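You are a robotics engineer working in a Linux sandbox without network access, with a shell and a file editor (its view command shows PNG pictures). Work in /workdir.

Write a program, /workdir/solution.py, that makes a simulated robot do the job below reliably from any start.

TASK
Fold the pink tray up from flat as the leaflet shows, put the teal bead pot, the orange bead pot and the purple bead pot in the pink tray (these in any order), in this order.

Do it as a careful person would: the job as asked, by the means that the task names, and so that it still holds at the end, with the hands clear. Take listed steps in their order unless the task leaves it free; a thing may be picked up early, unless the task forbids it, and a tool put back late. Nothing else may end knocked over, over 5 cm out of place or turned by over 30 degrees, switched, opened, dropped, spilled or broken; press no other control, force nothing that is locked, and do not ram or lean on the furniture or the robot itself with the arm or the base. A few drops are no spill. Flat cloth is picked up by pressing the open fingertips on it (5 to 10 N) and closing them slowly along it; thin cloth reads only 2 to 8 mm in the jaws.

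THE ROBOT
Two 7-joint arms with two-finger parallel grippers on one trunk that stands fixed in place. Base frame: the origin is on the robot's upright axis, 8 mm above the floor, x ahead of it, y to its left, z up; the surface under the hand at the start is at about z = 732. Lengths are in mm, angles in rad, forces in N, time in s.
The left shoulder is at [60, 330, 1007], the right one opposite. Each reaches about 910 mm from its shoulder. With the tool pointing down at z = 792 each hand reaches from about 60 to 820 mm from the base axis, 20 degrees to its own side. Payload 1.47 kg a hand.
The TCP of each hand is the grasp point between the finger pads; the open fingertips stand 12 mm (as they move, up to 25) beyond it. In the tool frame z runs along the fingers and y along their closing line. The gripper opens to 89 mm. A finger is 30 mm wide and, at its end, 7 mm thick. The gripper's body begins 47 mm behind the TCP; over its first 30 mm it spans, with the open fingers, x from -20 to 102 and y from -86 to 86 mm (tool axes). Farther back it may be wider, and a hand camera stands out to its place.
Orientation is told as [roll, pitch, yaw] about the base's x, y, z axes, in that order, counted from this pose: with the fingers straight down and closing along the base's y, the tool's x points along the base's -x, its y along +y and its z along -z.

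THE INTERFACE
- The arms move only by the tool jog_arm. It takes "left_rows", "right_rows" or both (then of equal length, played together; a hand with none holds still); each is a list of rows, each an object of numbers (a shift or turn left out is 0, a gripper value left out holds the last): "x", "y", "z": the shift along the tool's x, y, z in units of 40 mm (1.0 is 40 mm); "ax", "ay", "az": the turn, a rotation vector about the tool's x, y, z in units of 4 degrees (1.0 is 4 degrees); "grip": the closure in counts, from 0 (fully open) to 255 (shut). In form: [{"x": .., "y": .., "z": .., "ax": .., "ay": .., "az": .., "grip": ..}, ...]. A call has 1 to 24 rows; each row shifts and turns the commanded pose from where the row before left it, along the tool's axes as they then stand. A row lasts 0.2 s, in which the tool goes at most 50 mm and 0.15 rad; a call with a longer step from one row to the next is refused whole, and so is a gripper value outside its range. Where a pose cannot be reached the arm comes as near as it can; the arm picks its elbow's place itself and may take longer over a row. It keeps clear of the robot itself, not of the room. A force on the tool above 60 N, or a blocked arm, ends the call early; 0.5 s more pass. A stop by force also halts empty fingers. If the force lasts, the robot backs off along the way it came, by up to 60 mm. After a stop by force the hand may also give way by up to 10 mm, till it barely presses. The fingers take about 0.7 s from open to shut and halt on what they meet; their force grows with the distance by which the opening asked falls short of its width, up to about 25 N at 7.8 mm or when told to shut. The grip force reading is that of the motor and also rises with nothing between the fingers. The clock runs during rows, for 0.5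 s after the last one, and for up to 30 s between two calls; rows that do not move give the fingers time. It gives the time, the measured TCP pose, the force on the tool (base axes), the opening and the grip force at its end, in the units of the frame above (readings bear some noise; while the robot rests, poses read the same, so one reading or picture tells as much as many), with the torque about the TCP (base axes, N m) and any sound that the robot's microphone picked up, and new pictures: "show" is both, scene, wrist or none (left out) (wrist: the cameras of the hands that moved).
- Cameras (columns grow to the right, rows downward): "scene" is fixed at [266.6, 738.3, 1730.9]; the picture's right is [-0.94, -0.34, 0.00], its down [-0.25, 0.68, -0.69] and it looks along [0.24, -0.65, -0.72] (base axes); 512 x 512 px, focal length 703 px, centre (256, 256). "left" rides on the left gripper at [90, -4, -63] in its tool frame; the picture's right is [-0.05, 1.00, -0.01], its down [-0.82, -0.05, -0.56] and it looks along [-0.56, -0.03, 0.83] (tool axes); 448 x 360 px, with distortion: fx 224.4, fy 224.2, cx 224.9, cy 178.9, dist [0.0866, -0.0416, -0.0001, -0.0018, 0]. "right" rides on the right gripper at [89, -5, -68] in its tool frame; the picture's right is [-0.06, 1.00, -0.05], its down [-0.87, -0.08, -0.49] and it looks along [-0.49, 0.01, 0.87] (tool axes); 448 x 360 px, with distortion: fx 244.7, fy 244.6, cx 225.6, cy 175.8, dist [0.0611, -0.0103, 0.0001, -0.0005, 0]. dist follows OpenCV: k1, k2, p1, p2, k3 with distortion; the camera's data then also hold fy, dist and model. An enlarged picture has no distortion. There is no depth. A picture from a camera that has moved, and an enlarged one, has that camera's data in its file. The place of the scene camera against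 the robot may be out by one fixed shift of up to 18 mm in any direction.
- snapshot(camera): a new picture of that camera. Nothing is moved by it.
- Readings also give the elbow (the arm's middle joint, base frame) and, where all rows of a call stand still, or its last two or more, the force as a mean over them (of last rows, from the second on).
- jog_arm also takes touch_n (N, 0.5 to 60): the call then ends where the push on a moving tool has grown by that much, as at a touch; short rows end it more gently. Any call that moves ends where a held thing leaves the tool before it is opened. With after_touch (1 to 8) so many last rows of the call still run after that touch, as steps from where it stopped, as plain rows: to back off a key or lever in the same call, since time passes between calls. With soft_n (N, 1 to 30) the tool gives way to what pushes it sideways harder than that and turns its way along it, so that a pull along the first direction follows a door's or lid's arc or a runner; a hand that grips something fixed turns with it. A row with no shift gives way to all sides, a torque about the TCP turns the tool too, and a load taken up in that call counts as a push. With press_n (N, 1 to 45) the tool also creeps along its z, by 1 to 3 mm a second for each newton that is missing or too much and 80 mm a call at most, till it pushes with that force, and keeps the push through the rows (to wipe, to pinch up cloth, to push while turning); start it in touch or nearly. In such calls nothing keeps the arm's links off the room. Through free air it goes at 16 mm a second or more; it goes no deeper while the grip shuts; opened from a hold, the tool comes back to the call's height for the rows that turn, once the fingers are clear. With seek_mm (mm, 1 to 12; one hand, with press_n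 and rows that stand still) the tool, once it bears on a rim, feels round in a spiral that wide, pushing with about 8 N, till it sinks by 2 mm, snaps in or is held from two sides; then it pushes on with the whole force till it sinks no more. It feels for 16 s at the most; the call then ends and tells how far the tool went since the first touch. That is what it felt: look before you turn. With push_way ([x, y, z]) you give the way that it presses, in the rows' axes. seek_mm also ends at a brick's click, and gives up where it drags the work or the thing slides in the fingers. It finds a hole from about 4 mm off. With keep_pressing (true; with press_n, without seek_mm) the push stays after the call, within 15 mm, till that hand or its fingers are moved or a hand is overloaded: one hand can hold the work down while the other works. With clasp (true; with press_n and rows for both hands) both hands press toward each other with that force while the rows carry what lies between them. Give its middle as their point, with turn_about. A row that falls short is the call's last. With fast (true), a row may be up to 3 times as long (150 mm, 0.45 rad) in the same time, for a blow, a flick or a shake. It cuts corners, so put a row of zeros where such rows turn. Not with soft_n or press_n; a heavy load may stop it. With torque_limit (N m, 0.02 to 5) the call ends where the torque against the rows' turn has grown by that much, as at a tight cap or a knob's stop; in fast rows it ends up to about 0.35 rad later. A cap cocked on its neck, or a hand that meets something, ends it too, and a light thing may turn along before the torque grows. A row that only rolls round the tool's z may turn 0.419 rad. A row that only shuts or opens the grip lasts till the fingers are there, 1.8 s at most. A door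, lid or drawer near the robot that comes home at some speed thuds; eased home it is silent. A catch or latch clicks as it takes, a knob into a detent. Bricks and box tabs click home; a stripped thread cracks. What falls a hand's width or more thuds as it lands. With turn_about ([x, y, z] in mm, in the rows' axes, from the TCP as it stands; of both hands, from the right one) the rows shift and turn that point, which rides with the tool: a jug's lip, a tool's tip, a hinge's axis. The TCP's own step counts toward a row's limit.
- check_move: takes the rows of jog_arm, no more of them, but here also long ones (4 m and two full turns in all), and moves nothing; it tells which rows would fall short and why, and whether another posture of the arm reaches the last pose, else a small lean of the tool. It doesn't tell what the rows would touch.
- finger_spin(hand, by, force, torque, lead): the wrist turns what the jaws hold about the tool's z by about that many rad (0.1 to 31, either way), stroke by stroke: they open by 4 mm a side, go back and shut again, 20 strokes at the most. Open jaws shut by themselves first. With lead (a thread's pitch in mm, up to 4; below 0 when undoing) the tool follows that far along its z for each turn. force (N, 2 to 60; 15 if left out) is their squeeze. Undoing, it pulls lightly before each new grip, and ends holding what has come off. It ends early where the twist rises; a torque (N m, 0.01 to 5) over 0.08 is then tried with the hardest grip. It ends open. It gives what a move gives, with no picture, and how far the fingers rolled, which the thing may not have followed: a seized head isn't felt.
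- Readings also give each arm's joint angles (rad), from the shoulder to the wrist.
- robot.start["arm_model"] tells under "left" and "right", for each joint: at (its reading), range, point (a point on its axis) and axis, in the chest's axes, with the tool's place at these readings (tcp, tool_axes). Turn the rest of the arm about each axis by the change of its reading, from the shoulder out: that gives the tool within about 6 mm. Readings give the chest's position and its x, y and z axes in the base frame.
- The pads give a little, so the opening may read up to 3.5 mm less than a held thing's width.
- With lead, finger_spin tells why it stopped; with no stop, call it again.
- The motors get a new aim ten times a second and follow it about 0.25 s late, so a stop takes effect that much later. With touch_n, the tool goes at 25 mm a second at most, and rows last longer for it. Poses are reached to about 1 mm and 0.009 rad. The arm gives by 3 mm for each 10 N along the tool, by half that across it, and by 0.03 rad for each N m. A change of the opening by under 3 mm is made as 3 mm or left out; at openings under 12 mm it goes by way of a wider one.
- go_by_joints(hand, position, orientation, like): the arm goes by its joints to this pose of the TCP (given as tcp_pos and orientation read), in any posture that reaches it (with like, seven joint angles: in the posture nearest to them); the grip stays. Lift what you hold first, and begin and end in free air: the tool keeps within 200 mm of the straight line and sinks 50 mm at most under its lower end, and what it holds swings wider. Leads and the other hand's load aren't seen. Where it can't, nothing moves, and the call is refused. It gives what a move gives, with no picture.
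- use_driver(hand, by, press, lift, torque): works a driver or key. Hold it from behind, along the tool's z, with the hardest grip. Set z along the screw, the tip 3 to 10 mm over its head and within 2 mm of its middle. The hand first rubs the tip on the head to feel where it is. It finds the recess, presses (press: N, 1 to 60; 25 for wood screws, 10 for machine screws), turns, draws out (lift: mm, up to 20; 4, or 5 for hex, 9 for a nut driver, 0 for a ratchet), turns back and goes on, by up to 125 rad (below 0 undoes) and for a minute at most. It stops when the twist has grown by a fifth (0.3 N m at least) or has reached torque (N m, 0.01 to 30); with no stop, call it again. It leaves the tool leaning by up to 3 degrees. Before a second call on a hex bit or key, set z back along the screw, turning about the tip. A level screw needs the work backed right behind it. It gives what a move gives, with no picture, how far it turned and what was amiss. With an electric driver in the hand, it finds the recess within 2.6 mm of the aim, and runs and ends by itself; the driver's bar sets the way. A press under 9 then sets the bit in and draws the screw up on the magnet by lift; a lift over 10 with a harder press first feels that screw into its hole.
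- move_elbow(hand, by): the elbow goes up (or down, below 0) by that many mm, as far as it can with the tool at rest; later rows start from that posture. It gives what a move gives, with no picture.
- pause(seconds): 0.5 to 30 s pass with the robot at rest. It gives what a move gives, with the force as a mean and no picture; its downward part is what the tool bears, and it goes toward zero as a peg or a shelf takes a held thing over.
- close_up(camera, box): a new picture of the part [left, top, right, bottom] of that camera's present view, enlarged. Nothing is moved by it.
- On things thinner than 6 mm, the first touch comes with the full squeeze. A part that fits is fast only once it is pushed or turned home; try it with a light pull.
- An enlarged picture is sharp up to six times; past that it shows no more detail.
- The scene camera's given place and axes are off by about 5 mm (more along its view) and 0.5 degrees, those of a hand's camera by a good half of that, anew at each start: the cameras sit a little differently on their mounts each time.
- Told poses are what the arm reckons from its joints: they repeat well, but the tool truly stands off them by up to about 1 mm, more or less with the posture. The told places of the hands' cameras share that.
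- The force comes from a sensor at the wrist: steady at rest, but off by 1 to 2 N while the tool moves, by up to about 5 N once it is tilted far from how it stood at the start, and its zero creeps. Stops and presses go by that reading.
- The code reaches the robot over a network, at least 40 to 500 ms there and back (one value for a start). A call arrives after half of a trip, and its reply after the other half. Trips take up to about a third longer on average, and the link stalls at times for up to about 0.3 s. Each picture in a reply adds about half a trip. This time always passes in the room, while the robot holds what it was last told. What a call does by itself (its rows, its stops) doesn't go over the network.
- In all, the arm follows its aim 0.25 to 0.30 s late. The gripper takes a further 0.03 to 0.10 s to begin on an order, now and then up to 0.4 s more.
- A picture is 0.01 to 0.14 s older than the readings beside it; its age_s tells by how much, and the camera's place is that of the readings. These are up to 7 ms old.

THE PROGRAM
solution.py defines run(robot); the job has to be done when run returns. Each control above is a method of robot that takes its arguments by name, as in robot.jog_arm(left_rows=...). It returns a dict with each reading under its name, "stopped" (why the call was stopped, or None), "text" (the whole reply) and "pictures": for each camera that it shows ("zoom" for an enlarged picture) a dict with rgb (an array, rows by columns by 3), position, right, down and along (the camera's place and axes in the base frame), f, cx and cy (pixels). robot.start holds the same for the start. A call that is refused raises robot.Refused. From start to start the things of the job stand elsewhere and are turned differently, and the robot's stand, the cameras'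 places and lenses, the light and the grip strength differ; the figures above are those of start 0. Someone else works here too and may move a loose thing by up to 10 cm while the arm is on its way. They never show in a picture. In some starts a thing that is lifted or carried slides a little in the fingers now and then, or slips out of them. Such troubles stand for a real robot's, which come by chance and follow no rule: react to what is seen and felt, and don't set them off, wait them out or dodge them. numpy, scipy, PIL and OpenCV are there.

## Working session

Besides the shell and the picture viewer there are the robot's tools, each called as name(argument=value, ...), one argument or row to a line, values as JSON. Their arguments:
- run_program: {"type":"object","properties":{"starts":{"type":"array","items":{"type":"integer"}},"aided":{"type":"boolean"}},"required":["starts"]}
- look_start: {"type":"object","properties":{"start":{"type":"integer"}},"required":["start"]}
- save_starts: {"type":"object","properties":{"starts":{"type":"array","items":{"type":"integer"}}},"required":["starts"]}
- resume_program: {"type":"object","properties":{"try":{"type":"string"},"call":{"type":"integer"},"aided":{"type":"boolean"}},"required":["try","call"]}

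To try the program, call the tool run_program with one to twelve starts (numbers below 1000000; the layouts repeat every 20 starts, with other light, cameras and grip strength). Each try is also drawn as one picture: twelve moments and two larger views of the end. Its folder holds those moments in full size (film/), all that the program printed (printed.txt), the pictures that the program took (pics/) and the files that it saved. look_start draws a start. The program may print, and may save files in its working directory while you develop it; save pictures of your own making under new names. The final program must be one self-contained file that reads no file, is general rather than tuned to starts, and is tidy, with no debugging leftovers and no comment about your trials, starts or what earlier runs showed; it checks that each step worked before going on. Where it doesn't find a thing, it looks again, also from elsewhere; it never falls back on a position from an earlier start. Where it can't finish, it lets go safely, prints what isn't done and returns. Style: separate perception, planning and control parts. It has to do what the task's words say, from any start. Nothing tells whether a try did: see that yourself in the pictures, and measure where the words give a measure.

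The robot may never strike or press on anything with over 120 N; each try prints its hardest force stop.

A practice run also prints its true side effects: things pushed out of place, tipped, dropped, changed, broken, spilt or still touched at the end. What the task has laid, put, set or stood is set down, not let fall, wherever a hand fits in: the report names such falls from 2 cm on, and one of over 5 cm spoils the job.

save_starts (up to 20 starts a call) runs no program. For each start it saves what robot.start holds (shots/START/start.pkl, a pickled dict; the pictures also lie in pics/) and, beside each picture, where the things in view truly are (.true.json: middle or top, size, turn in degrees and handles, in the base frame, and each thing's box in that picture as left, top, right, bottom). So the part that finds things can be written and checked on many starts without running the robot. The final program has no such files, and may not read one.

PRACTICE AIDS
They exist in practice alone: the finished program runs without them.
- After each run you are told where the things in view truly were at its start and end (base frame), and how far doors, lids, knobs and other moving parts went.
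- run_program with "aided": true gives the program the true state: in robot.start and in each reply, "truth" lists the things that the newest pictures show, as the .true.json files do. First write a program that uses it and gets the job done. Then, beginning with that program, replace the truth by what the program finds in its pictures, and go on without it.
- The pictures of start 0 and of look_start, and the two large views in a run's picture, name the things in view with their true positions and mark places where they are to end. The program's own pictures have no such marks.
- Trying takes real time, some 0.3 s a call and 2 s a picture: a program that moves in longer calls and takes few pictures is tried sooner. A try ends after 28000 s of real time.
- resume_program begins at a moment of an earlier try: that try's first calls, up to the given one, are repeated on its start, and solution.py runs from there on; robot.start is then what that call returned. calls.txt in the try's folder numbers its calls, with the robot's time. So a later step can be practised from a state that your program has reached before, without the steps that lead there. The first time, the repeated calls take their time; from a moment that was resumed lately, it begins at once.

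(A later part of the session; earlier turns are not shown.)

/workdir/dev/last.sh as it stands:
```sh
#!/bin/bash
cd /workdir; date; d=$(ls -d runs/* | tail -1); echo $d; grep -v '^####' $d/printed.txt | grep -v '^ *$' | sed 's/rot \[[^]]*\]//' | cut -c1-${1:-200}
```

```bash
cd /workdir; dev/last.sh
```

```text
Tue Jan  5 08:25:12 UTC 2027
runs/046_start103
   3 feel_level 1 6.3
   6 feel_level -1 6.5
   7 touch err[-0.7 -0.8  0.3]  F [-0.2  0.1  0.8] e [0. 0. 0.] w 50.0
   9 butt err[-0.7 -0.8  0.3]  F [-3.2 -0.4  3.3] e [-1.7  0.2  1. ] w 50.0
   11 0 err[-1.7 -0.8  0.3]  F [-3.2  0.9  2. ] e [-1.1 -0.1  0.1] w 50.0
   13 1 err[-2.7 -0.8  0.3]  F [-2.9  0.4  0.6] e [-0.9 -0.1 -0.2] w 50.0
   15 2 err[-3.7 -0.8  0.3]  F [-2.6  0.6 -0.3] e [-1.2 -0.7 -0.6] w 50.0
   17 3 err[-4.7 -0.8  0.3] wf2 F [-1.9  0.5 -0.3] e [-0.5 -0.4  0.3] w 50.0
   19 4 err[-5.7 -0.8  0.3] wf2 F [-2.4  0.3 -0.2] e [-0.5 -0.3 -0. ] w 50.0
   21 5 err[-5.7 -0.8  0.3] wf3 F [-3.1  0.4  0. ] e [-0.8 -0.2 -0.7] w 50.0
   23 6 err[-5.7 -0.8  0.3] wf3 F [-2.8  0.3  0.3] e [-0.8 -0.1 -0.7] w 50.0
   25 7 err[-7.7 -0.8  0.3] wf3 F [-2.7 -0.1 -0.1] e [-0.3 -0.3 -0.9] w 50.0
   27 8 err[-8.7 -0.8  0.3] wf3 F [-2.4 -0.2  0. ] e [ 0.1 -0.8 -0.9] w 50.0
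   29 9 err[-9.7 -0.8  0.3] wf3 F [-2.8 -0.5 -0.3] e [-1.1 -0.2 -0.8] w 50.0
   31 10 err[-10.7  -0.8   0.3] wf4 F [-2.7 -0.2 -0.1] e [-0.5 -0.  -0.3] w 50.0
   33 11 err[-11.7  -0.8   0.3] wf5 F [-1.9 -0.2 -0.1] e [-0.2 -0.1 -0.8] w 50.0
   35 12 err[-11.7  -0.8   0.3] wf6 F [-2.5  0.  -0.1] e [-0.8  0.5  0.4] w 50.0
   37 13 err[-12.7   0.2  -0.7] wf7 F [-2.2 -0.2  0.3] e [-0.6 -0.7 -0.4] w 50.0
   39 14 err[-13.7  -0.8   0.3] wf8 F [-2.8 -0.2  0.3] e [-0.5  0.4  0.3] w 50.0
   41 15 err[-13.7   0.2  -0.7] wf8 wn2 F [-3.3  0.1  0.2] e [-0.9 -0.   0.3] w 50.0
   43 16 err[-14.7   0.2  -0.7] wf9 wn2 F [-3.3 -0.4  0.3] e [-0.4 -0.2 -0.6] w 50.0
   45 17 err[-14.7   0.2  -0.7] wf8 wn2 F [-1.7  0.   0.3] e [-0.1  0.1  0.5] w 50.0
```

```bash
cd /workdir && ls && ls src dev && wc -l src/* && cat src/a_base.py src/d_plan.py
```

```text
dev
pics
runs
shots
solution.py
src
start0
dev:
e1.py
e10.py
e11.py
e12.py
e13.py
e14.py
e15.py
e16.py
e17.py
e18.py
e19.py
e2.py
e20.py
e21.py
e22.py
e23.py
e24.py
e25.py
e26.py
e27.py
e28.py
e3.py
e4.py
e5.py
e6.py
e7.py
e8.py
e9.py
last.sh
lastn.sh
lib0.py
lib1.py
lib2.py
lib3.py
m.png
mk.sh
mont.py
s1.py
scenes0.png
scenes1.png
st.py
state.py
t1.py
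t2.py
t3.py
t4.py
t5.py
t6.py
t7.py
tail.py
top.py
truth.py
x1.py

src:
a_base.py
b_see.py
c_see.py
d_plan.py
e_plan.py
f_arms.py
g_job.py
  101 src/a_base.py
  250 src/b_see.py
  111 src/c_see.py
  227 src/d_plan.py
   73 src/e_plan.py
  123 src/f_arms.py
  321 src/g_job.py
 1206 total
"""Folds the pink roll-end tray from its flat blank and packs the three bead pots into it.

The file has four parts: shared geometry, perception, planning and control.
Lengths are in mm, angles in degrees and forces in N. The tray's frame has its origin on the
table under the middle of the base, x across the tray (away from the robot) and y along it.
"""
import re
from collections import namedtuple
from itertools import product

import cv2
import numpy as np
from scipy import ndimage
from scipy.optimize import minimize
from scipy.spatial.transform import Rotation
from scipy.stats import theilslopes

# ======================================================================================
# Geometry
# ======================================================================================

LEFT, RIGHT = 1, -1                  # a hand, and the end of the tray on that hand's side
FAR, NEAR = 1, -1                    # the tray's long walls
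HANDS = (RIGHT, LEFT)
WALLS = (NEAR, FAR)
NAME = {LEFT: 'left', RIGHT: 'right'}

CARD = 1.5                           # thickness of the card
WALL_X, END_Y, EAR_Y = 58.5, 96.0, 93.5      # where the creases round the base lie
WALL, RIM, INNER = 46.0, 5.0, 44.0   # long and outer walls, top of an end, inner wall
FLAP = WALL + RIM + INNER            # an end flap when it is straight
EAR = [(0, 1.5), (48, 1.5), (54, 6), (54, 29), (30, 42.5), (0, 44.5)]     # an ear's outline

BOARD = 12.0                         # thickness of the board under the pots
POT_HEIGHT, POT_RADIUS = 35.0, 22.0
COLOURS = ('teal', 'orange', 'purple')

SHOULDER = np.array([60.0, 330.0, 1007.0])   # the left one; the right is its mirror image
OPEN = 88.9                          # widest opening of a gripper
FINGER_HALF = 15.0                   # half the width of a finger

Pose = namedtuple('Pose', 'p R width', defaults=[None])


def vec(*values):
    return np.array(values, float)


def sin(angle):
    return np.sin(np.radians(angle))


def cos(angle):
    return np.cos(np.radians(angle))


def rot_x(angle):
    return np.array([[1, 0, 0], [0, cos(angle), -sin(angle)], [0, sin(angle), cos(angle)]])


def rot_y(angle):
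    return np.array([[cos(angle), 0, sin(angle)], [0, 1, 0], [-sin(angle), 0, cos(angle)]])


def rot_z(angle):
    return np.array([[cos(angle), -sin(angle), 0], [sin(angle), cos(angle), 0], [0, 0, 1]])


def wrap(angle, period=360.0):
    return (angle + period / 2) % period - period / 2


class Frame(namedtuple('Frame', 'x y z yaw')):
    """An upright frame in the robot's base frame."""

    @property
    def origin(self):
        return vec(self.x, self.y, self.z)

    def to_base(self, points):
        return np.asarray(points, float) @ rot_z(self.yaw).T + self.origin

    def from_base(self, points):
        return (np.asarray(points, float) - self.origin) @ rot_z(self.yaw)

    def shifted(self, x, y):
        return Frame(*self.to_base((x, y, 0)), self.yaw)

    def turned(self, angle):
        return self._replace(yaw=self.yaw + angle)

    def gap(self, other):
        """How far the ends of the tray would lie apart in the two frames."""
        turn = np.radians(wrap(self.yaw - other.yaw, 180))
        return np.hypot(self.x - other.x, self.y - other.y) + END_Y * abs(turn)


class Failure(Exception):
    """A step did not work."""



# ======================================================================================
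# Planning: poses and paths of the hands
# ======================================================================================

def upright(heading):
    """The tool's axes with the fingers straight down and the camera standing out toward heading."""
    return rot_z(heading) @ rot_x(180)


def heading_of(pose):
    return np.degrees(np.arctan2(pose.R[1, 0], pose.R[0, 0]))


def fingertips(width=0.0):
    """The point between the fingertips, in the tool's axes."""
    return vec(0, 0, np.interp(width, [0, 18.6, 44, 68, OPEN], [24.7, 25.3, 23.9, 19.7, 12.5]))


def place(frame, point, axes, width=None, tool_point=None):
    """The pose that puts a point of the tool, by default the fingertips, on a point of the frame."""
    axes = rot_z(frame.yaw) @ axes
    tool_point = fingertips(width or 0) if tool_point is None else tool_point
    return Pose(frame.to_base(point) - axes @ tool_point, axes, width)


def raised(pose, by):
    return pose._replace(p=pose.p + vec(0, 0, by))


def backed(pose, by):
    return pose._replace(p=pose.p - by * pose.R[:, 2])


class Segment:
    """A straight move of a hand, in which its camera never swings past its own shoulder."""

    def __init__(self, hand, start, end):
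        self.start, self.end = start, end
        self.headings = [wrap(heading_of(pose) + 35 * hand) - 35 * hand for pose in (start, end)]
        self.lean, last_lean = (pose.R @ upright(heading).T for pose, heading in zip((start, end), self.headings))
        self.turn = Rotation.from_matrix(last_lean @ self.lean.T).as_rotvec()

    def rows_needed(self, step):
        turn = abs(self.headings[1] - self.headings[0]) + np.degrees(np.linalg.norm(self.turn))
        return int(np.ceil(max(np.linalg.norm(self.end.p - self.start.p) / step, turn / 7.5, 1)))

    def at(self, share):
        heading = self.headings[0] + share * (self.headings[1] - self.headings[0])
        axes = Rotation.from_rotvec(share * self.turn).as_matrix() @ self.lean @ upright(heading)
        return Pose(self.start.p + share * (self.end.p - self.start.p), axes, self.end.width)


HOME = {RIGHT: Pose(vec(450, -230, 1120), upright(-90), OPEN), LEFT: Pose(vec(470, 300, 1120), upright(90), OPEN)}


def posture(hand, pose):
    """Rough joint angles for a pose, with the elbow up and a little outward, and the wrist unwound."""
    wrist = pose.p - 250 * pose.R[:, 2] - SHOULDER * (1, hand, 1)
    bearing = np.degrees(np.arctan2(wrist[1], wrist[0]))
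    return np.radians([-hand * bearing - 10, 15, 10, 115, 0, 55, hand * wrap(heading_of(pose) - bearing)]).tolist()


def survey_poses(frame, swing):
    """Both cameras over the blank; swing turns them from outward (90) through forward (0)."""
    x = min(frame.x - 30 + 110 * cos(swing), 590)
    return {hand: Pose(vec(x, frame.y + (150 + 20 * sin(swing)) * hand, frame.z + 250), upright(swing * hand), OPEN)
            for hand in HANDS}


def lookout(frame, hand, height=170):
    """Where a hand waits over its end of the tray, with the whole tray in view."""
    return place(frame, (0, 140 * hand, height), upright(90 * hand), OPEN)


def notch_pose(frame, hand, diagonal, height, slack=0.0):
    """Shut fingers in the notch between an ear and the end flap, on the blank's diagonal (1 or -1)."""
    point = (hand * diagonal * (63 + slack), hand * (149 + slack), height)
    return place(frame, point, rot_x(6 * hand) @ upright(-90 * hand), 0, fingertips() + vec(FINGER_HALF, 0, 0))


class Peel:
    """The right hand walks its fingers under the near edge and turns the blank up like a page.

    The left hand meanwhile pins the far wall, whose crease is the page's spine.
    """
    Y, WIDTH, SPAN, SHOVE = -50.0, 50.0, 2 * WALL_X + WALL, 15.0
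    FIRST, SECOND = vec(FINGER_HALF, -27, 23), vec(FINGER_HALF, 27, 23)      # leading corners of the fingers

    def __init__(self, frame):
        self.frame = frame

    def pin(self, height):
        return place(self.frame, (93, self.Y, height), rot_y(15) @ upright(90), 0)

    def first(self, lift, advance, roll=0.0, skew=0.0):
        point = (WALL_X - self.SPAN + advance, self.Y + 27, lift)
        return place(self.frame, point, rot_z(skew) @ rot_x(roll) @ upright(0), self.WIDTH, self.FIRST)

    def second(self, lift, advance, roll, skew, lean, depth=7.5):
        point = (WALL_X - np.sqrt(self.SPAN ** 2 - lift ** 2) + advance, self.Y - 27, lift)
        axes = rot_y(-lean) @ rot_z(skew) @ rot_x(roll) @ upright(0)
        return place(self.frame, point, axes, self.WIDTH, self.SECOND - vec(0, 0, depth))

    def butt(self):
        """The first finger comes against the card's edge."""
        return [self.first(-0.7, advance, -0.5, -2.5) for advance in (-4, 3)]

    def walk(self):
        """The first finger drags the edge up; the second takes it over and leans under it.

        Friction carries the edge, so the hand keeps shoving the blank on under the pin.
        """
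        drag = np.linspace((-0.7, 3, -0.5, -2.5), (9, 6.6, 8, -2.5), 7)[1:]
        hand_over = [(9, 7.3, 8, -1.2), (9, 8, 8, 0), (9, 8, 8, 1.2), (9, 8, 8, 2.5)]
        scoop = np.linspace((9, 10.4, 8, 2.5, 0), (38, self.SHOVE, 0, 2.5, 35), 9)[1:]
        return [self.first(*step) for step in (*drag, *hand_over)] + [self.second(*step) for step in scoop]

    def turn(self):
        """Up, back down, and out from under the edge."""
        steps = [(15, 0, 35, 7.5), (25, -2, 42, 9), (35, -2, 45, 14), (48, -2, 42, 18), (58, -2, 42, 18),
                 (72, -2, 42, 18), (55, -2, 42, 18), (35, -2, 42, 14), (28, -33, 35, 14)]
        return [self.second(self.SPAN * sin(angle), self.SHOVE + advance, 0, 0, lean, depth)
                for angle, advance, lean, depth in steps]


class WallGrip:
    """A hand's grip on its long wall: the left hand has the far wall, the right hand the near one."""
    Y, DEPTH = 55.0, 24.0

    def __init__(self, frame, hand, tilt, heading):
        """The hand tilts toward its own end of the tray, in the plane of the wall."""
        self.frame, self.hand = frame, hand
        self.axes = rot_x(-tilt * hand) @ upright(heading)

    def at(self, angle, depth=DEPTH, width=None, page=0.0):
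        """The fingertips that far from the crease, on a wall at that angle to the table."""
        swing = 2 * WALL_X * vec(1 - cos(page), 0, sin(page))
        crease = vec(self.hand * WALL_X, self.hand * self.Y, CARD / 2) + swing
        axes = rot_y(self.hand * (90 - angle)) @ self.axes
        return place(self.frame, crease, axes, width, fingertips() + vec(0, 0, depth))

    def approach(self, angle, steepness, width, page=0.0):
        """Onto the wall's top edge and on to the grip, with the hand no flatter than steepness."""
        grip = self.at(max(angle, steepness), width=width, page=page)
        on_edge = self.at(angle, WALL, page=page)
        on_edge = grip._replace(p=on_edge.p + (on_edge.R - grip.R) @ fingertips())
        return [backed(on_edge, 45), on_edge, grip]

    def swing(self, start, end):
        return [self.at(angle) for angle in np.linspace(start, end, int(abs(end - start) / 7) + 2)]

    def tipped(self, angle, pitch):
        """The grip with the tray tipped up about the crease at this hand's end."""
        pose, pivot = self.at(angle), self.frame.to_base((0, self.hand * END_Y, 0))
        turn = rot_z(self.frame.yaw) @ rot_x(-self.hand * pitch) @ rot_z(-self.frame.yaw)
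        return Pose(pivot + turn @ (pose.p - pivot), turn @ pose.R)


def ear_path(tray, wall, end, sweep):
    """Shut fingers come down outside an ear and push it round by sweep."""
    crease = vec(wall * (WALL_X + 38 * cos(tray['wall', wall])), end * EAR_Y, 27)
    first = max(tray['ear', wall, end], 0)
    path = []
    for angle in [first - 20, *np.linspace(first, sweep, 16)]:
        along, outward = vec(-wall * sin(angle), end * cos(angle), 0), vec(wall * cos(angle), end * sin(angle), 0)
        standoff = np.abs(outward) @ vec(11, FINGER_HALF, 0) + CARD / 2
        path.append(place(tray.frame, crease + 28 * along + standoff * outward, rot_x(-10 * end) @ upright(90 * end), 0))
    return path


class EndFold:
    """The moves that fold an end. They are laid out in a section whose x points into the tray."""
    STRADDLE = 40.0

    def __init__(self, frame, end):
        self.section, self.end = frame.turned(-90 * end), end

    def _scoop(self, x, z, lean, depth=0.0):
        return place(self.section, (x, 0, z), rot_y(-lean) @ upright(0), 50, vec(FINGER_HALF, 0, 23 - depth))

    def reach_under(self):
        """Under the flap's tip while the tray is tipped up."""
        return [self._scoop(x, z, 33) for x, z in ((-208, 100), (-205, 42), (-190, 36), (-176, 36), (-166, 42))]

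    def stand_up(self, top):
        """Carries the flap's tip up to the angle top, and comes away again."""
        steps = [(40, 7, 30, 12), (55, 7, 30, 18), (65, 7, 25, 22), (78, 7, 12, 25), (top, 7, 0, 25),
                 (65, 7, 25, 22), (45, 7, 30, 14), (45, -25, 30, 14)]
        return [self._scoop(advance - END_Y - FLAP * cos(angle), FLAP * sin(angle), lean, depth)
                for angle, advance, lean, depth in steps]

    def _inner_finger(self, x, z, width):
        return place(self.section, (x - width / 2, 0, z), upright(90 * self.end), width)

    @staticmethod
    def _on_inner_wall(angle, distance):
        """A point on the inner wall's underside, with the outer wall upright."""
        def way(angle):
            return vec(-cos(angle), sin(angle))
        return (vec(-END_Y, WALL + CARD / 2) + RIM * way(45 + angle / 2) + distance * way(angle)
                + CARD / 2 * way(angle - 90))

    def roll(self, rest):
        """One finger takes the flap from its angle of rest over the ears; the other backs the outer wall."""
        x, z = -END_Y - FLAP * cos(rest), FLAP * sin(rest)
        path = [self._inner_finger(x - 24, z + 45, 24), self._inner_finger(x - 24, z - 16, 24)]
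        for angle in np.linspace(rest, 90, 4):
            path.append(self._inner_finger(-END_Y - 8 - 82 * cos(angle) + 0.15 * (90 - angle), 82 * sin(angle),
                                           self.STRADDLE))
        for angle in range(105, 181, 15):
            x, z = self._on_inner_wall(angle, 36)
            path.append(self._inner_finger(x - 4.4, z, self.STRADDLE))
        for angle in (195, 210, 220, 230, 240, 250, 260):
            x, z = self._on_inner_wall(angle, np.interp(angle, (180, 250), (31, 35)))
            path.append(self._inner_finger(x, z, x + END_Y + (8 if angle < 200 else 2)))
        return path

    def astride(self, inset, height, width):
        """The fingers on both sides of the end, their middle inset from its crease."""
        return place(self.section, (inset - END_Y, 0, height), upright(90 * self.end), width, fingertips())


def ear_clamp(frame, end, height, width):
    """The fingertips on the top edges of the two folded ears of an end."""
    return place(frame, (0, end * END_Y, height), upright(90 * end), width)
```

```bash
cd /workdir && cat src/e_plan.py src/f_arms.py
```

```text
def blank_outline():
    """Points round the flat blank."""
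    quarter = [(104.5, 0), (104.5, 60), (102, 123), (88, 148), (54, 191), (0, 191)]
    half = quarter + [(-x, y) for x, y in quarter[::-1]]
    return np.array([(x, y, 0) for x, y in half] + [(-x, -y, 0) for x, y in half])


def shortfall(needed, room):
    return np.maximum(needed - room, 0)


def choose_workplace(table, frame):
    """A place for folding that both hands reach well, with room round it for the leaning hands."""
    room = ([(190, y, 0) for y in range(-100, 161, 40)]
            + [(x, y, 0) for x in range(-120, 121, 20) for y in (-220, -180, -140, 180, 220)])
    footing = [(-122, -100, 0), (-112, 150, 0)]
    x, y = np.meshgrid(np.arange(360, 621, 4.0), np.arange(0, 281, 4.0))
    shifts = np.stack([x.ravel(), y.ravel(), np.zeros(x.size)], -1)
    options = []
    for yaw in range(-12, 13, 2):
        turned = Frame(0, 0, frame.z, yaw)
        cost = (shortfall(0, table.to_things(turned.to_base(room) + shifts[:, None])).max(axis=1) * 10
                + shortfall(0, table.to_edge(turned.to_base(footing) + shifts[:, None])).max(axis=1) * 20
                + np.linalg.norm(shifts[:, :2] - (470, 60), axis=1) + 2 * abs(yaw))
        options.append((cost.min(), Frame(*shifts[cost.argmin(), :2], frame.z, yaw)))
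    return min(options)[1]


def plan_slide(table, start, goal):
    """The diagonal to hold the blank by, and the frames to slide it through, clear of other things."""
    def cost(diagonal, frames):
        total = 0.0
        for first, last in zip([start] + frames, frames):
            for values in np.linspace(first, last, 8):
                frame = Frame(*values)
                fingers = frame.to_base([(hand * diagonal * 70, hand * y, 0) for hand in HANDS for y in (152, 182)])
                risk = (shortfall(12, table.to_things(frame.to_base(blank_outline()))).max()
                        + shortfall(25, table.to_things(fingers)).max() + 2 * shortfall(10, table.to_edge(fingers)).max())
                total += (1 + risk ** 2 / 4) * (first.gap(last) + 10)
        return total

    change = np.subtract(goal, start)
    options = [(diagonal, [Frame(*(start + change * (x, y, 0, turn) + vec(0, detour, 0, 0))), goal])
               for diagonal, x, y, turn, detour in product((1, -1), (0, 0.5, 1), (0.5, 1), (0, 0.5, 1), (0, 40))]
    return min(options, key=lambda option: cost(*option))


def pull_from_under(board, frame):
    """Where the blank is clear of the board when it is drawn out along it; None if it is clear now."""
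    across = np.cross((0, 0, 1), board.axis)
    flaps = [(x, y, 0) for x in range(-56, 57, 8) for y in (-193, -170, -147, 147, 170, 193)]
    offsets = frame.to_base(np.vstack([flaps, blank_outline()])) - board.middle
    depth = board.half_length - np.abs(offsets @ board.axis)
    under = (depth > 0) & (np.abs(offsets @ across) < board.half_width - 3)
    if not under.any():
        return None
    way = board.axis * np.sign((frame.origin - board.middle) @ board.axis)
    return Frame(*(frame.origin + (depth[under].max() + 15) * way), frame.yaw)


def pot_heading(lid, others):
    """The hand's heading for a pot, at which the fingers come down well away from other pots."""
    def room(heading):
        fingers = [lid + upright(heading) @ vec(x, y, 0) for x in (-15, 0, 15) for y in (-42, 42)]
        return min([np.linalg.norm((finger - other)[:2]) for finger in fingers for other in others] + [40])
    return max((90, 105, 120, 135, 75, 60), key=room)


def pot_pose(lid, heading, height, width=None):
    """The fingertips that high over the middle of a pot's lid."""
    return place(Frame(*lid, 0), (0, 0, height), upright(heading), width, fingertips(2 * POT_RADIUS))


# ======================================================================================
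# Control
# ======================================================================================

class Arms:
    """Moves the hands along poses in the base frame and keeps the newest readings."""

    def __init__(self, robot):
        self.robot = robot
        self.reading = robot.start
        self.aim = {hand: self.pose(hand) for hand in HANDS}
        self.mounts = {hand: np.zeros(6) for hand in HANDS}

    def pose(self, hand):
        axes = Rotation.from_euler('xyz', self.reading[NAME[hand] + '_orientation']).as_matrix() @ upright(180)
        return Pose(vec(*self.reading[NAME[hand] + '_tcp_pos']), axes)

    def width(self, hand):
        return self.reading[NAME[hand] + '_grip_width']

    def view(self, hand):
        return View(self.robot.snapshot(camera=NAME[hand])['pictures'][NAME[hand]], self.mounts[hand])

    def _rows(self, hand, poses):
        rows, last = [], self.aim[hand]
        for pose in poses:
            shift = last.R.T @ (pose.p - last.p) / 40
            turn = np.degrees(Rotation.from_matrix(last.R.T @ pose.R).as_rotvec()) / 4
            row = dict(zip(('x', 'y', 'z', 'ax', 'ay', 'az'), np.r_[shift, turn].tolist()))
            if pose.width is not None:
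                row['grip'] = int(round(255 * (1 - pose.width / OPEN)))
            rows.append(row)
            last = pose
        return rows

    def _play(self, steps, **options):
        """Sends one row for each pose, and tells why the arms stopped, if they did."""
        interruptions = 0
        while any(steps.values()):
            rows = {NAME[hand] + '_rows': self._rows(hand, poses[:24]) for hand, poses in steps.items()}
            self.reading = self.robot.jog_arm(**rows, **options)
            stop = self.reading['stopped']
            for hand, poses in steps.items():
                self.aim[hand] = self.pose(hand) if stop else poses[:24][-1]
            if not stop:
                steps = {hand: poses[24:] for hand, poses in steps.items()}
            elif 'left the tool' in stop and interruptions < 12:     # card that springs off a finger reads so
                interruptions += 1
                row = int(re.search(r'row (\d+)', stop).group(1)) if 'row ' in stop else 24
                row = min(row, *map(len, steps.values()))
                steps = self._steps({hand: poses[row - 1:] for hand, poses in steps.items()}, 40)
            else:
                return stop
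        return None

    def _steps(self, paths, step):
        steps, last = {hand: [] for hand in paths}, dict(self.aim)
        for goals in zip(*paths.values()):
            segments = {hand: Segment(hand, last[hand], goal) for hand, goal in zip(paths, goals)}
            count = max(segment.rows_needed(step) for segment in segments.values())
            for hand, segment in segments.items():
                steps[hand] += [segment.at((index + 1) / count) for index in range(count)]
                last[hand] = segment.end
        return steps

    def move(self, paths, step=35.0, tolerance=9.0):
        """Goes through the poses of each hand's path together, at most step in a row."""
        stop = self._play(self._steps(paths, step))
        if stop:
            raise Failure(f'a move {stop}')
        for hand in paths:
            pose = self.pose(hand)
            if np.linalg.norm(pose.p - self.aim[hand].p) > tolerance or not np.allclose(pose.R, self.aim[hand].R, atol=0.1):
                self.aim[hand] = pose
                raise Failure(f'the {NAME[hand]} hand fell short of its goal')

    def swing(self, hand, goal):
        """Through free air by the joints, which also sets the elbow upright again."""
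        orientation = Rotation.from_matrix(goal.R @ upright(180).T).as_euler('xyz')
        self.reading = self.robot.go_by_joints(hand=NAME[hand], position=goal.p.tolist(),
                                               orientation=orientation.tolist(), like=posture(hand, goal))
        self.aim[hand] = self.pose(hand)

    def travel(self, goals, floor):
        """From free air to the goals, crossing no lower than the height floor."""
        starts = {hand: self.pose(hand) for hand in goals}
        self.aim.update(starts)
        tops = {hand: max(starts[hand].p[2], goal.p[2], floor) for hand, goal in goals.items()
                if np.linalg.norm(goal.p - starts[hand].p) > 20 or not np.allclose(goal.R, starts[hand].R, atol=0.15)}
        if tops:
            self.move({hand: [raised(starts[hand], max(floor - starts[hand].p[2], 0))] for hand in tops})
        for hand in sorted(tops, key=lambda hand: hand * (starts[hand].p[1] - goals[hand].p[1])):
            self.swing(hand, raised(goals[hand], max(floor - goals[hand].p[2], 0)))
        self.move({hand: [goal] for hand, goal in goals.items()})
        self.aim.update({hand: self.pose(hand) for hand in goals})

    def grip(self, hand, width):
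        self._play({hand: [self.aim[hand]._replace(width=width)]})
        return self.width(hand)

    def touch(self, hand, depth, force=3.0):
        """Lowers the hand till it meets something, and gives its pose there."""
        steps = self._steps({hand: [raised(self.aim[hand], -depth)._replace(width=None)]}, 2)
        if not self._play(steps, touch_n=force):
            raise Failure(f'the {NAME[hand]} hand felt nothing under it')
        return self.pose(hand)

    def press(self, hand, force):
        """Leaves the hand pressing down."""
        pose = self.aim[hand]._replace(width=None)
        self._play({hand: [pose] * 6}, press_n=force, keep_pressing=True, push_way=(-pose.R[2]).tolist())

    def ease_off(self, hand):
        """Lifts a pressing hand off its work."""
        self.aim[hand] = self.pose(hand)
        self._play(self._steps({hand: [raised(self.aim[hand], 24)]}, 4))
        self.aim[hand] = self.pose(hand)

    def go_home(self):
        """Lifts both hands over everything on the table and takes them home."""
        self.travel(HOME, HOME[LEFT].p[2])
```

```bash
cd /workdir && cat src/g_job.py; cat dev/mk.sh dev/tail.py
```

```text
class Job:
    """The steps of the job, each of which checks that it worked."""
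    TABLE_GUESS = 735.0              # only starts the search; the table's height is then felt
    HOLD_ANGLE = 86.0

    def __init__(self, robot):
        self.arms = Arms(robot)
        self.tray = self.table = self.board = None
        self.holds = {}

    # ---- looking ----

    def travel(self, goals):
        self.arms.travel(goals, self.tray.frame.z + 150)

    def observe(self, hands, creases=()):
        """Updates the tray from what these hands see; if need be they look again from higher up."""
        for height in (None, 200, 280):
            if height:
                self.travel({hand: lookout(self.tray.frame, hand, height) for hand in hands})
            tray = track_tray(self.tray, [self.arms.view(hand) for hand in hands], creases)
            if tray:
                self.tray = tray
                return
        raise Failure('the tray is not to be seen')

    def look(self, hands, creases=()):
        self.travel({hand: lookout(self.tray.frame, hand) for hand in hands})
        self.observe(hands, creases)

    def approach(self, poses_for):
        """Brings the hands to their poses at the tray, following it if it is moved meanwhile."""
        for _ in range(4):
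            frame = self.tray.frame
            goals = poses_for(frame)
            self.travel(goals)
            self.observe(list(goals))
            if frame.gap(self.tray.frame) < 8:
                self.travel(poses_for(self.tray.frame))
                return self.tray.frame
        raise Failure('the tray does not stay in one place')

    def expect(self, angles):
        self.tray = self.tray.changed(angles)

    def feel_level(self, hand, pose, depth, force=3.0):
        """Lowers the hand from the pose onto what is under it, and tells how far down that was."""
        self.arms.move({hand: [pose]}, step=15)
        return pose.p[2] - self.arms.touch(hand, depth, force).p[2]

    def find_work(self):
        """Finds the blank and feels the table's height through it."""
        self.arms.go_home()
        for shift in ((0, 0, 0), (100, 60, -40), (-80, -60, 0)):
            self.arms.move({hand: [HOME[hand]._replace(p=HOME[hand].p + shift)] for hand in HANDS})
            self.tray = find_blank([self.arms.view(hand) for hand in HANDS], self.TABLE_GUESS)
            if self.tray:
                break
        else:
            raise Failure('the flat tray is not to be seen')
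        frame = self.approach(lambda frame: {LEFT: place(frame._replace(yaw=0), (0, 40, 130), upright(90), 0)})
        drop = self.feel_level(LEFT, place(frame._replace(yaw=0), (0, 40, 25), upright(90), 0), 56)
        self.tray = self.tray.changed(frame=frame._replace(z=frame.z + 25 - drop - CARD))
        self.survey()

    def survey(self):
        """Calibrates the cameras on the blank, and maps the table round it."""
        for _ in range(3):
            views = []
            for swing in (90, 35, -20):
                self.travel(survey_poses(self.tray.frame, swing))
                views += [self.arms.view(hand) for hand in HANDS]
            first, last = (track_tray(self.tray, pair) for pair in (views[:2], views[-2:]))
            self.tray = last or self.tray
            if first and last and first.frame.gap(last.frame) < 12:
                break
        else:
            raise Failure('the flat tray could not be measured')
        self.tray = fit_tray(self.tray, views, mounts=list(self.arms.mounts.values()))
        self.table = TableMap(self.tray, views)
        self.board = find_board(self.table, views, self.tray.frame.z)

    # ---- making room ----

    def slide_blank(self, plan):
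        """Slides the blank by two opposite notches; plan gives their diagonal and the way from a frame."""
        def hover(frame):
            diagonal = plan(frame)[0]
            return {hand: notch_pose(frame, hand, diagonal, 70, 5) for hand in HANDS}

        start = self.approach(hover)
        diagonal, frames = plan(start)
        level = {hand: 6 - self.feel_level(hand, notch_pose(start, hand, diagonal, 6, 5), 14) - 1 for hand in HANDS}
        way = [start] + [Frame(*values) for leg in zip([start] + frames, frames) for values in np.linspace(*leg, 9)[1:]]
        self.arms.move({hand: [notch_pose(frame, hand, diagonal, level[hand]) for frame in way] for hand in HANDS}, step=8)
        self.arms.move({hand: [notch_pose(way[-1], hand, diagonal, level[hand] + lift, 5) for lift in (0, 8, 60)]
                        for hand in HANDS})
        self.tray = self.tray.changed(frame=way[-1])
        self.look(HANDS)

    def place_blank(self):
        """Brings the blank to where there is room to fold it."""
        goal = choose_workplace(self.table, self.tray.frame)

        def plan(frame):
            clear = self.board and pull_from_under(self.board, frame)
            return (plan_slide(self.table, frame, clear)[0], [clear]) if clear else plan_slide(self.table, frame, goal)

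        for _ in range(4):
            if self.tray.frame.gap(goal) < 14:
                return
            self.slide_blank(plan)
        raise Failure('the flat tray could not be slid to a free place')

    # ---- long walls ----

    def turn_page(self):
        """Creases the far wall a little, which leaves the near wall in the air."""
        start = self.tray.frame
        peel = Peel(self.approach(lambda frame: {LEFT: Peel(frame).pin(50), RIGHT: Peel(frame).first(50, -8)}))
        if start.gap(peel.frame) > 14:
            return
        self.feel_level(LEFT, peel.pin(9), 16)
        self.arms.press(LEFT, 4)
        level = 6 - self.feel_level(RIGHT, peel.first(6, -8), 14)
        peel = Peel(peel.frame._replace(z=peel.frame.z + level))
        self.arms.move({RIGHT: peel.butt()}, step=2)
        self.arms.move({RIGHT: peel.walk()})
        self.arms.press(LEFT, 15)
        self.arms.move({RIGHT: peel.turn()}, step=12)
        self.tray = self.tray.changed({'page': 30}, self.tray.frame.shifted(Peel.SHOVE, 0))
        self.travel({RIGHT: lookout(self.tray.frame, RIGHT, 200)})
        self.observe([RIGHT], ['page'])
        if self.tray['page'] < 18:
            self.arms.ease_off(LEFT)

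    def grip_wall(self, hand, grip, path):
        """Follows the path onto the hand's wall and shuts on it; tells whether card is in the jaws."""
        self.travel({hand: path[0]})
        self.arms.move({hand: path[1:]}, step=12)
        if 0.8 < self.arms.grip(hand, 0) < 5:
            self.holds[hand] = grip
            return True
        self.arms.grip(hand, path[0].width)
        self.arms.move({hand: path[::-1]})
        return False

    def let_go(self, hand):
        self.holds.pop(hand, None)
        self.arms.grip(hand, 34)
        self.arms.move({hand: [backed(self.arms.aim[hand], 60)]}, step=20)

    def crease_wall(self, hand, start, top):
        grip = self.holds[hand]
        self.arms.move({hand: grip.swing(start, top)})
        self.arms.move({hand: grip.swing(top, self.HOLD_ANGLE)})
        self.expect({('wall', hand): self.HOLD_ANGLE})

    def take_wall(self, hand, tilt):
        """Takes the tray by this hand's wall; then the other hand lets go. Gives the wall's angle."""
        steepness = 60 if hand == LEFT else 80
        for _ in range(3):
            self.look([hand], [('wall', wall) for wall in WALLS])
            grip, angle = WallGrip(self.tray.frame, hand, tilt, 90 * hand), self.tray['wall', hand]
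            if self.grip_wall(hand, grip, grip.approach(angle, steepness, 30)):
                break
        else:
            raise Failure(f'the {NAME[hand]} hand could not grip a long wall')
        self.expect({('wall', hand): max(angle, steepness)})
        if -hand in self.holds:
            self.let_go(-hand)
            self.expect({('wall', -hand): 74})
            self.travel({-hand: lookout(self.tray.frame, -hand)})
        return max(angle, steepness)

    def fold_long_walls(self):
        for _ in range(5):
            self.place_blank()
            self.turn_page()
            if self.tray['page'] >= 18:
                break
        else:
            raise Failure('the edge of the flat tray could not be lifted')
        page = self.tray['page']
        grip = WallGrip(self.tray.frame, RIGHT, 0, 90)
        if not self.grip_wall(RIGHT, grip, grip.approach(page, 50, 44, page)):
            raise Failure('the right hand could not grip a long wall')
        self.arms.ease_off(LEFT)
        self.travel({LEFT: lookout(self.tray.frame, LEFT)})
        self.arms.move({RIGHT: [grip.at(90 - 40 * share, page=page * share) for share in (0.66, 0.33, 0)]}, step=10)
        self.expect({'page': 0, ('wall', FAR): page})
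        self.crease_wall(RIGHT, 90, 105)
        for hand in (LEFT, RIGHT):
            self.crease_wall(hand, self.take_wall(hand, 22), 136)

    # ---- ears and ends ----

    def hold(self, hand):
        if hand not in self.holds:
            angle = self.take_wall(hand, 6)
            self.arms.move({hand: self.holds[hand].swing(angle, self.HOLD_ANGLE)})
            self.expect({('wall', hand): self.HOLD_ANGLE})

    def fold_ears(self, end):
        self.hold(-end)
        ears = [('ear', wall, end) for wall in WALLS]
        for _ in range(4):
            self.look([end], [('wall', end), *ears])
            open_ears = [ear for ear in ears if self.tray[ear] < 55]
            if not open_ears:
                return
            for ear in open_ears:
                path = ear_path(self.tray, *ear[1:], 158)
                self.arms.move({end: [raised(path[0], 50)]})
                self.arms.move({end: path + path[:-9:-1] + [raised(path[-8], 50)]}, step=15)
                self.expect({ear: 83})
        raise Failure(f'an ear at the {NAME[end]} end does not stay folded')

    def raise_end(self, end):
        self.hold(-end)
        grip = self.holds[-end]
        for _ in range(4):
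            self.look([end], [('outer', end)])
            if self.tray['outer', end] > 28:
                return
            fold = EndFold(self.tray.frame, end)
            self.travel({end: fold.reach_under()[0]})
            self.arms.move({-end: [grip.tipped(self.HOLD_ANGLE, pitch) for pitch in (3, 6, 9, 12.5)]})
            self.arms.move({end: fold.reach_under()[1:]}, step=12)
            self.arms.move({-end: [grip.tipped(self.HOLD_ANGLE, pitch) for pitch in (10, 8, 6, 4, 2, 0)]})
            self.arms.move({end: fold.stand_up(90)}, step=12)
            self.expect({('outer', end): 42})
        raise Failure(f'the {NAME[end]} end could not be raised')

    def clamp_ears(self, end):
        """Holds the tray down by the ears of an end and draws them together, which squares the long walls."""
        for hand in list(self.holds):
            self.let_go(hand)
        self.look(HANDS, [('wall', wall) for wall in WALLS])
        frame = self.approach(lambda frame: {end: ear_clamp(frame, end, 95, OPEN)})
        level = 60 - self.feel_level(end, ear_clamp(frame, end, 60, OPEN), 22, 2)
        steps = ((1, OPEN), (2.5, 80), (4, 72), (6, 64), (8, 56), (9.5, 56), (11, 56))
        self.arms.move({end: [ear_clamp(frame, end, level - drop, width) for drop, width in steps for _ in range(2)]})
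        self.expect({('wall', wall): 90 for wall in WALLS})

    def roll_end(self, end):
        """Rolls the end over its ears and squeezes the tabs home; the hand stays shut on it."""
        self.look([end], [('outer', end)])
        fold = EndFold(self.tray.frame, end)
        path = fold.roll(self.tray['outer', end])
        self.travel({end: path[0]})
        self.arms.move({end: path[1:-7]}, step=9)
        self.arms.move({end: path[-7:]}, step=4)
        self.arms.move({end: [fold.astride(5.7, 12, 0)]}, step=2)
        for _ in range(3):
            self.arms.grip(end, 18)
            self.arms.move({end: [fold.astride(7, 4.5, 18)]}, step=3)
            self.arms.move({end: [fold.astride(inset, 4.5, 0) for inset in (6, 5, 4, 4)]})
            if 4 < self.arms.grip(end, 0) < 7.5:
                self.expect({('outer', end): 90, ('roll', end): 90, **{('ear', wall, end): 90 for wall in WALLS}})
                return
        raise Failure(f'the tabs of the {NAME[end]} end do not go home')

    def close_ends(self):
        self.clamp_ears(LEFT)
        self.roll_end(RIGHT)
        self.arms.ease_off(LEFT)
        self.roll_end(LEFT)
        for hand in HANDS:
            self.arms.grip(hand, 45)
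        self.look(HANDS, [('outer', end) for end in HANDS])
        if min(self.tray['outer', end] for end in HANDS) < 80:
            raise Failure('an end sprang open again')

    # ---- pots ----

    def sight_pots(self, colours, near, reach, heading=90):
        """The lids of those pots that are found round near, from two views."""
        table_z, views = self.tray.frame.z, []
        spot = vec(*near[:2], table_z + BOARD + POT_HEIGHT)
        for offset, height in ((170, 200), (30, 230)) if reach > 150 else ((120, 100), (0, 60)):
            self.travel({RIGHT: pot_pose(spot + vec(0, offset, 0), heading, height, 68)})
            views.append(self.arms.view(RIGHT))
        lids = {colour: find_lid(colour, views, near, reach, (table_z + 30, table_z + 54)) for colour in colours}
        return {colour: lid for colour, lid in lids.items() if lid is not None}

    def pack_pots(self):
        self.travel({LEFT: HOME[LEFT]._replace(p=HOME[LEFT].p + vec(0, 200, 0))})
        lids = self.sight_pots(COLOURS, self.board.middle, 260)
        for colour, slot in zip(sorted(lids, key=lambda colour: -lids[colour][1]), (55, 0, -55)):
            others = [lid for name, lid in lids.items() if name != colour]
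            heading = pot_heading(lids[colour], others)
            lid = self.sight_pots([colour], lids[colour], 130, heading)[colour]
            self.note('lid', colour, lid)
            self.travel({RIGHT: pot_pose(lid, heading, 15, 68)})
            self.arms.move({RIGHT: [pot_pose(lid, heading, -24, 68)]}, step=15)
            width = self.arms.grip(RIGHT, 0)
            self.note('width', width)
            frame = self.tray.frame
            goal = frame.to_base((0, slot, CARD + POT_HEIGHT))
            self.arms.move({RIGHT: [raised(self.arms.aim[RIGHT]._replace(width=None), 55), pot_pose(goal, 90 + frame.yaw, 42)]})
            self.note('drop', self.feel_level(RIGHT, pot_pose(goal, 90 + frame.yaw, -10), 24))
            self.arms.grip(RIGHT, width + 16)
            self.arms.move({RIGHT: [raised(self.arms.aim[RIGHT], 70)]}, step=20)
            lids[colour] = goal
        self.travel({RIGHT: lookout(self.tray.frame, RIGHT, 220)})

    def note(self, *values):
        pass

    def steps(self):
        return [('find the flat tray', self.find_work),
                ('fold up the long walls', self.fold_long_walls),
                ('fold in the left ears', lambda: self.fold_ears(LEFT)),
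                ('fold in the right ears', lambda: self.fold_ears(RIGHT)),
                ('raise the right end', lambda: self.raise_end(RIGHT)),
                ('raise the left end', lambda: self.raise_end(LEFT)),
                ('roll the ends over and lock them', self.close_ends),
                ('put the pots in', self.pack_pots)]

#!/bin/bash
cd /workdir; cat src/*.py dev/tail.py "$@" > solution.py; python3 -c "import solution"

import pickle,traceback,functools
np.set_printoptions(precision=1,suppress=True,linewidth=200)
class Spy:
    def __init__(s,robot): s.r=robot; s.start=robot.start; s.Refused=robot.Refused; s.n=0; s.T={}; s.pots=[]; s.log=[]
    def __getattr__(s,k):
        def call(**kw):
            r=getattr(s.r,k)(**kw); s.n+=1
            if k=='snapshot':
                for t in r.get('truth') or []: t['n']=s.n; s.T[t['name']]=t
                s.pots=[t['centre'][:2]+[t['foot_top_z'][1]] for t in r.get('truth') or [] if t['name']=='bead pot']
            if r.get('stopped') and 'as much as was asked' not in r['stopped']: print('  STOP',s.n,r['stopped'][:90])
            for l in r['text'].split('\n'):
                if re.search('sound|heard|click|thud',l): print('  SOUND',s.n,l[:90])
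            return r
        return call
    def state(s,tray):
        t=s.T.get('pink tray')
        if not t: return ''
        F=Frame(*t['centre'][:2],tray.frame.z,t['yaw']%180-90); flip=-1 if abs(wrap(t['yaw']+90))>90 else 1
        out=[]
        for k,v in s.T.items():
            if 'now' in v and v['n']>=s.n-1 and abs(v['now'])>1.5:
                e='RL'[(1 if 'left' in k else -1)*flip>0] if 'left' in k or 'right' in k else ''
                w='nf'[(1 if 'back' in k else -1)*flip>0] if 'back' in k or 'front' in k else ''
                out.append(('e' if 'ear' in k else 'o' if 'outer' in k else 'i' if 'inner' in k else 't' if 'top' in k else 'w')+w+e+'%.0f'%v['now'])
        return f"err{(np.array(tray.frame)-F)[[0,1,3]]} "+' '.join(sorted(out))
def short(tray):
    nm=lambda k:'p' if k=='page' else k[0][0]+('nf'[k[1]>0] if k[0] in('wall','ear') else '')+('RL'[k[-1]>0] if k[0]!='wall' else '')
    return lambda cr:' '.join(nm(k)+'%.0f'%tray[k] for k in cr)
_track=track_tray
def track_tray(tray,views,creases=()):
    r=_track(tray,views,creases); SPY.log.append(('track',SPY.n,tuple(tray.frame),tray.angles,[(v.picture,v.mount.copy()) for v in views],list(creases),dict(SPY.T)))
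    print('  ',SPY.n,'see', 'NONE' if r is None else f"{np.array(r.frame)[[0,1,3]]} {r.agreement(views):.2f} {short(r)(creases)} | {SPY.state(r)}")
    return r
_lid=find_lid
def find_lid(colour,views,*a):
    r=_lid(colour,views,*a); SPY.log.append(('lid',SPY.n,colour,a,[(v.picture,v.mount.copy()) for v in views],SPY.pots))
    e=min((r-p for p in SPY.pots),key=np.linalg.norm) if r is not None and SPY.pots else ''
    print('  ',SPY.n,'lid',colour,r,e); return r
def traced(cls,name,res=False):
    f=getattr(cls,name)
    def g(self,*a,**k):
        if not res: print(SPY.n,name,*[x for x in a if isinstance(x,(int,str))])
        r=f(self,*a,**k)
        if res and (name!='grip' or a[1]==0): print('  ',SPY.n,name,a[0],np.round(r,1))
        return r
    setattr(cls,name,g)
for n in 'survey slide_blank turn_page crease_wall take_wall fold_ears raise_end clamp_ears roll_end pack_pots pack_pot'.split():
    if hasattr(Job,n): traced(Job,n)
traced(Job,'feel_level',True); traced(Arms,'grip',True)
_run=globals().get('run')
def run(robot):
    global SPY
    SPY=Spy(robot)
    try:
        if 'main' in globals(): main(SPY)
        elif _run: _run(SPY)
        else:
            job=Job(SPY)
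            for name,step in job.steps(): step()
            print('DONE')
    except Exception as e:
        print('FAILED',SPY.n,repr(e),[f.name for f in traceback.extract_tb(e.__traceback__)][1:])
        for c in ('scene','left','right'): robot.snapshot(camera=c)
        r=robot.pause(seconds=.5); print(*[np.array(r[h+k]) for h in ('left','right') for k in ('_tcp_pos','_joint angles')])
    pickle.dump(SPY.log,open('views.pkl','wb'))
    print(' '*2500)

def resumed(robot):
    job=Job(robot); job.tray=Tray(Frame(*STATE['frame']),STATE['angles'])
    for h in HANDS: job.arms.mounts[h][:]=STATE['mounts'][h]
    job.board=Board(vec(*STATE['board']),vec(0,1,0),125,40)
    return job
def peek(job,tag='',cam='scene',h=None):
    SPY.snapshot(camera=cam); a=job.arms
    print('  ',SPY.n,tag,SPY.state(job.tray),*([] if h is None else ['F',np.array(a.reading[NAME[h]+'_ft_force']),'e',a.pose(h).p-a.aim[h].p,'w',a.width(h)]))
```

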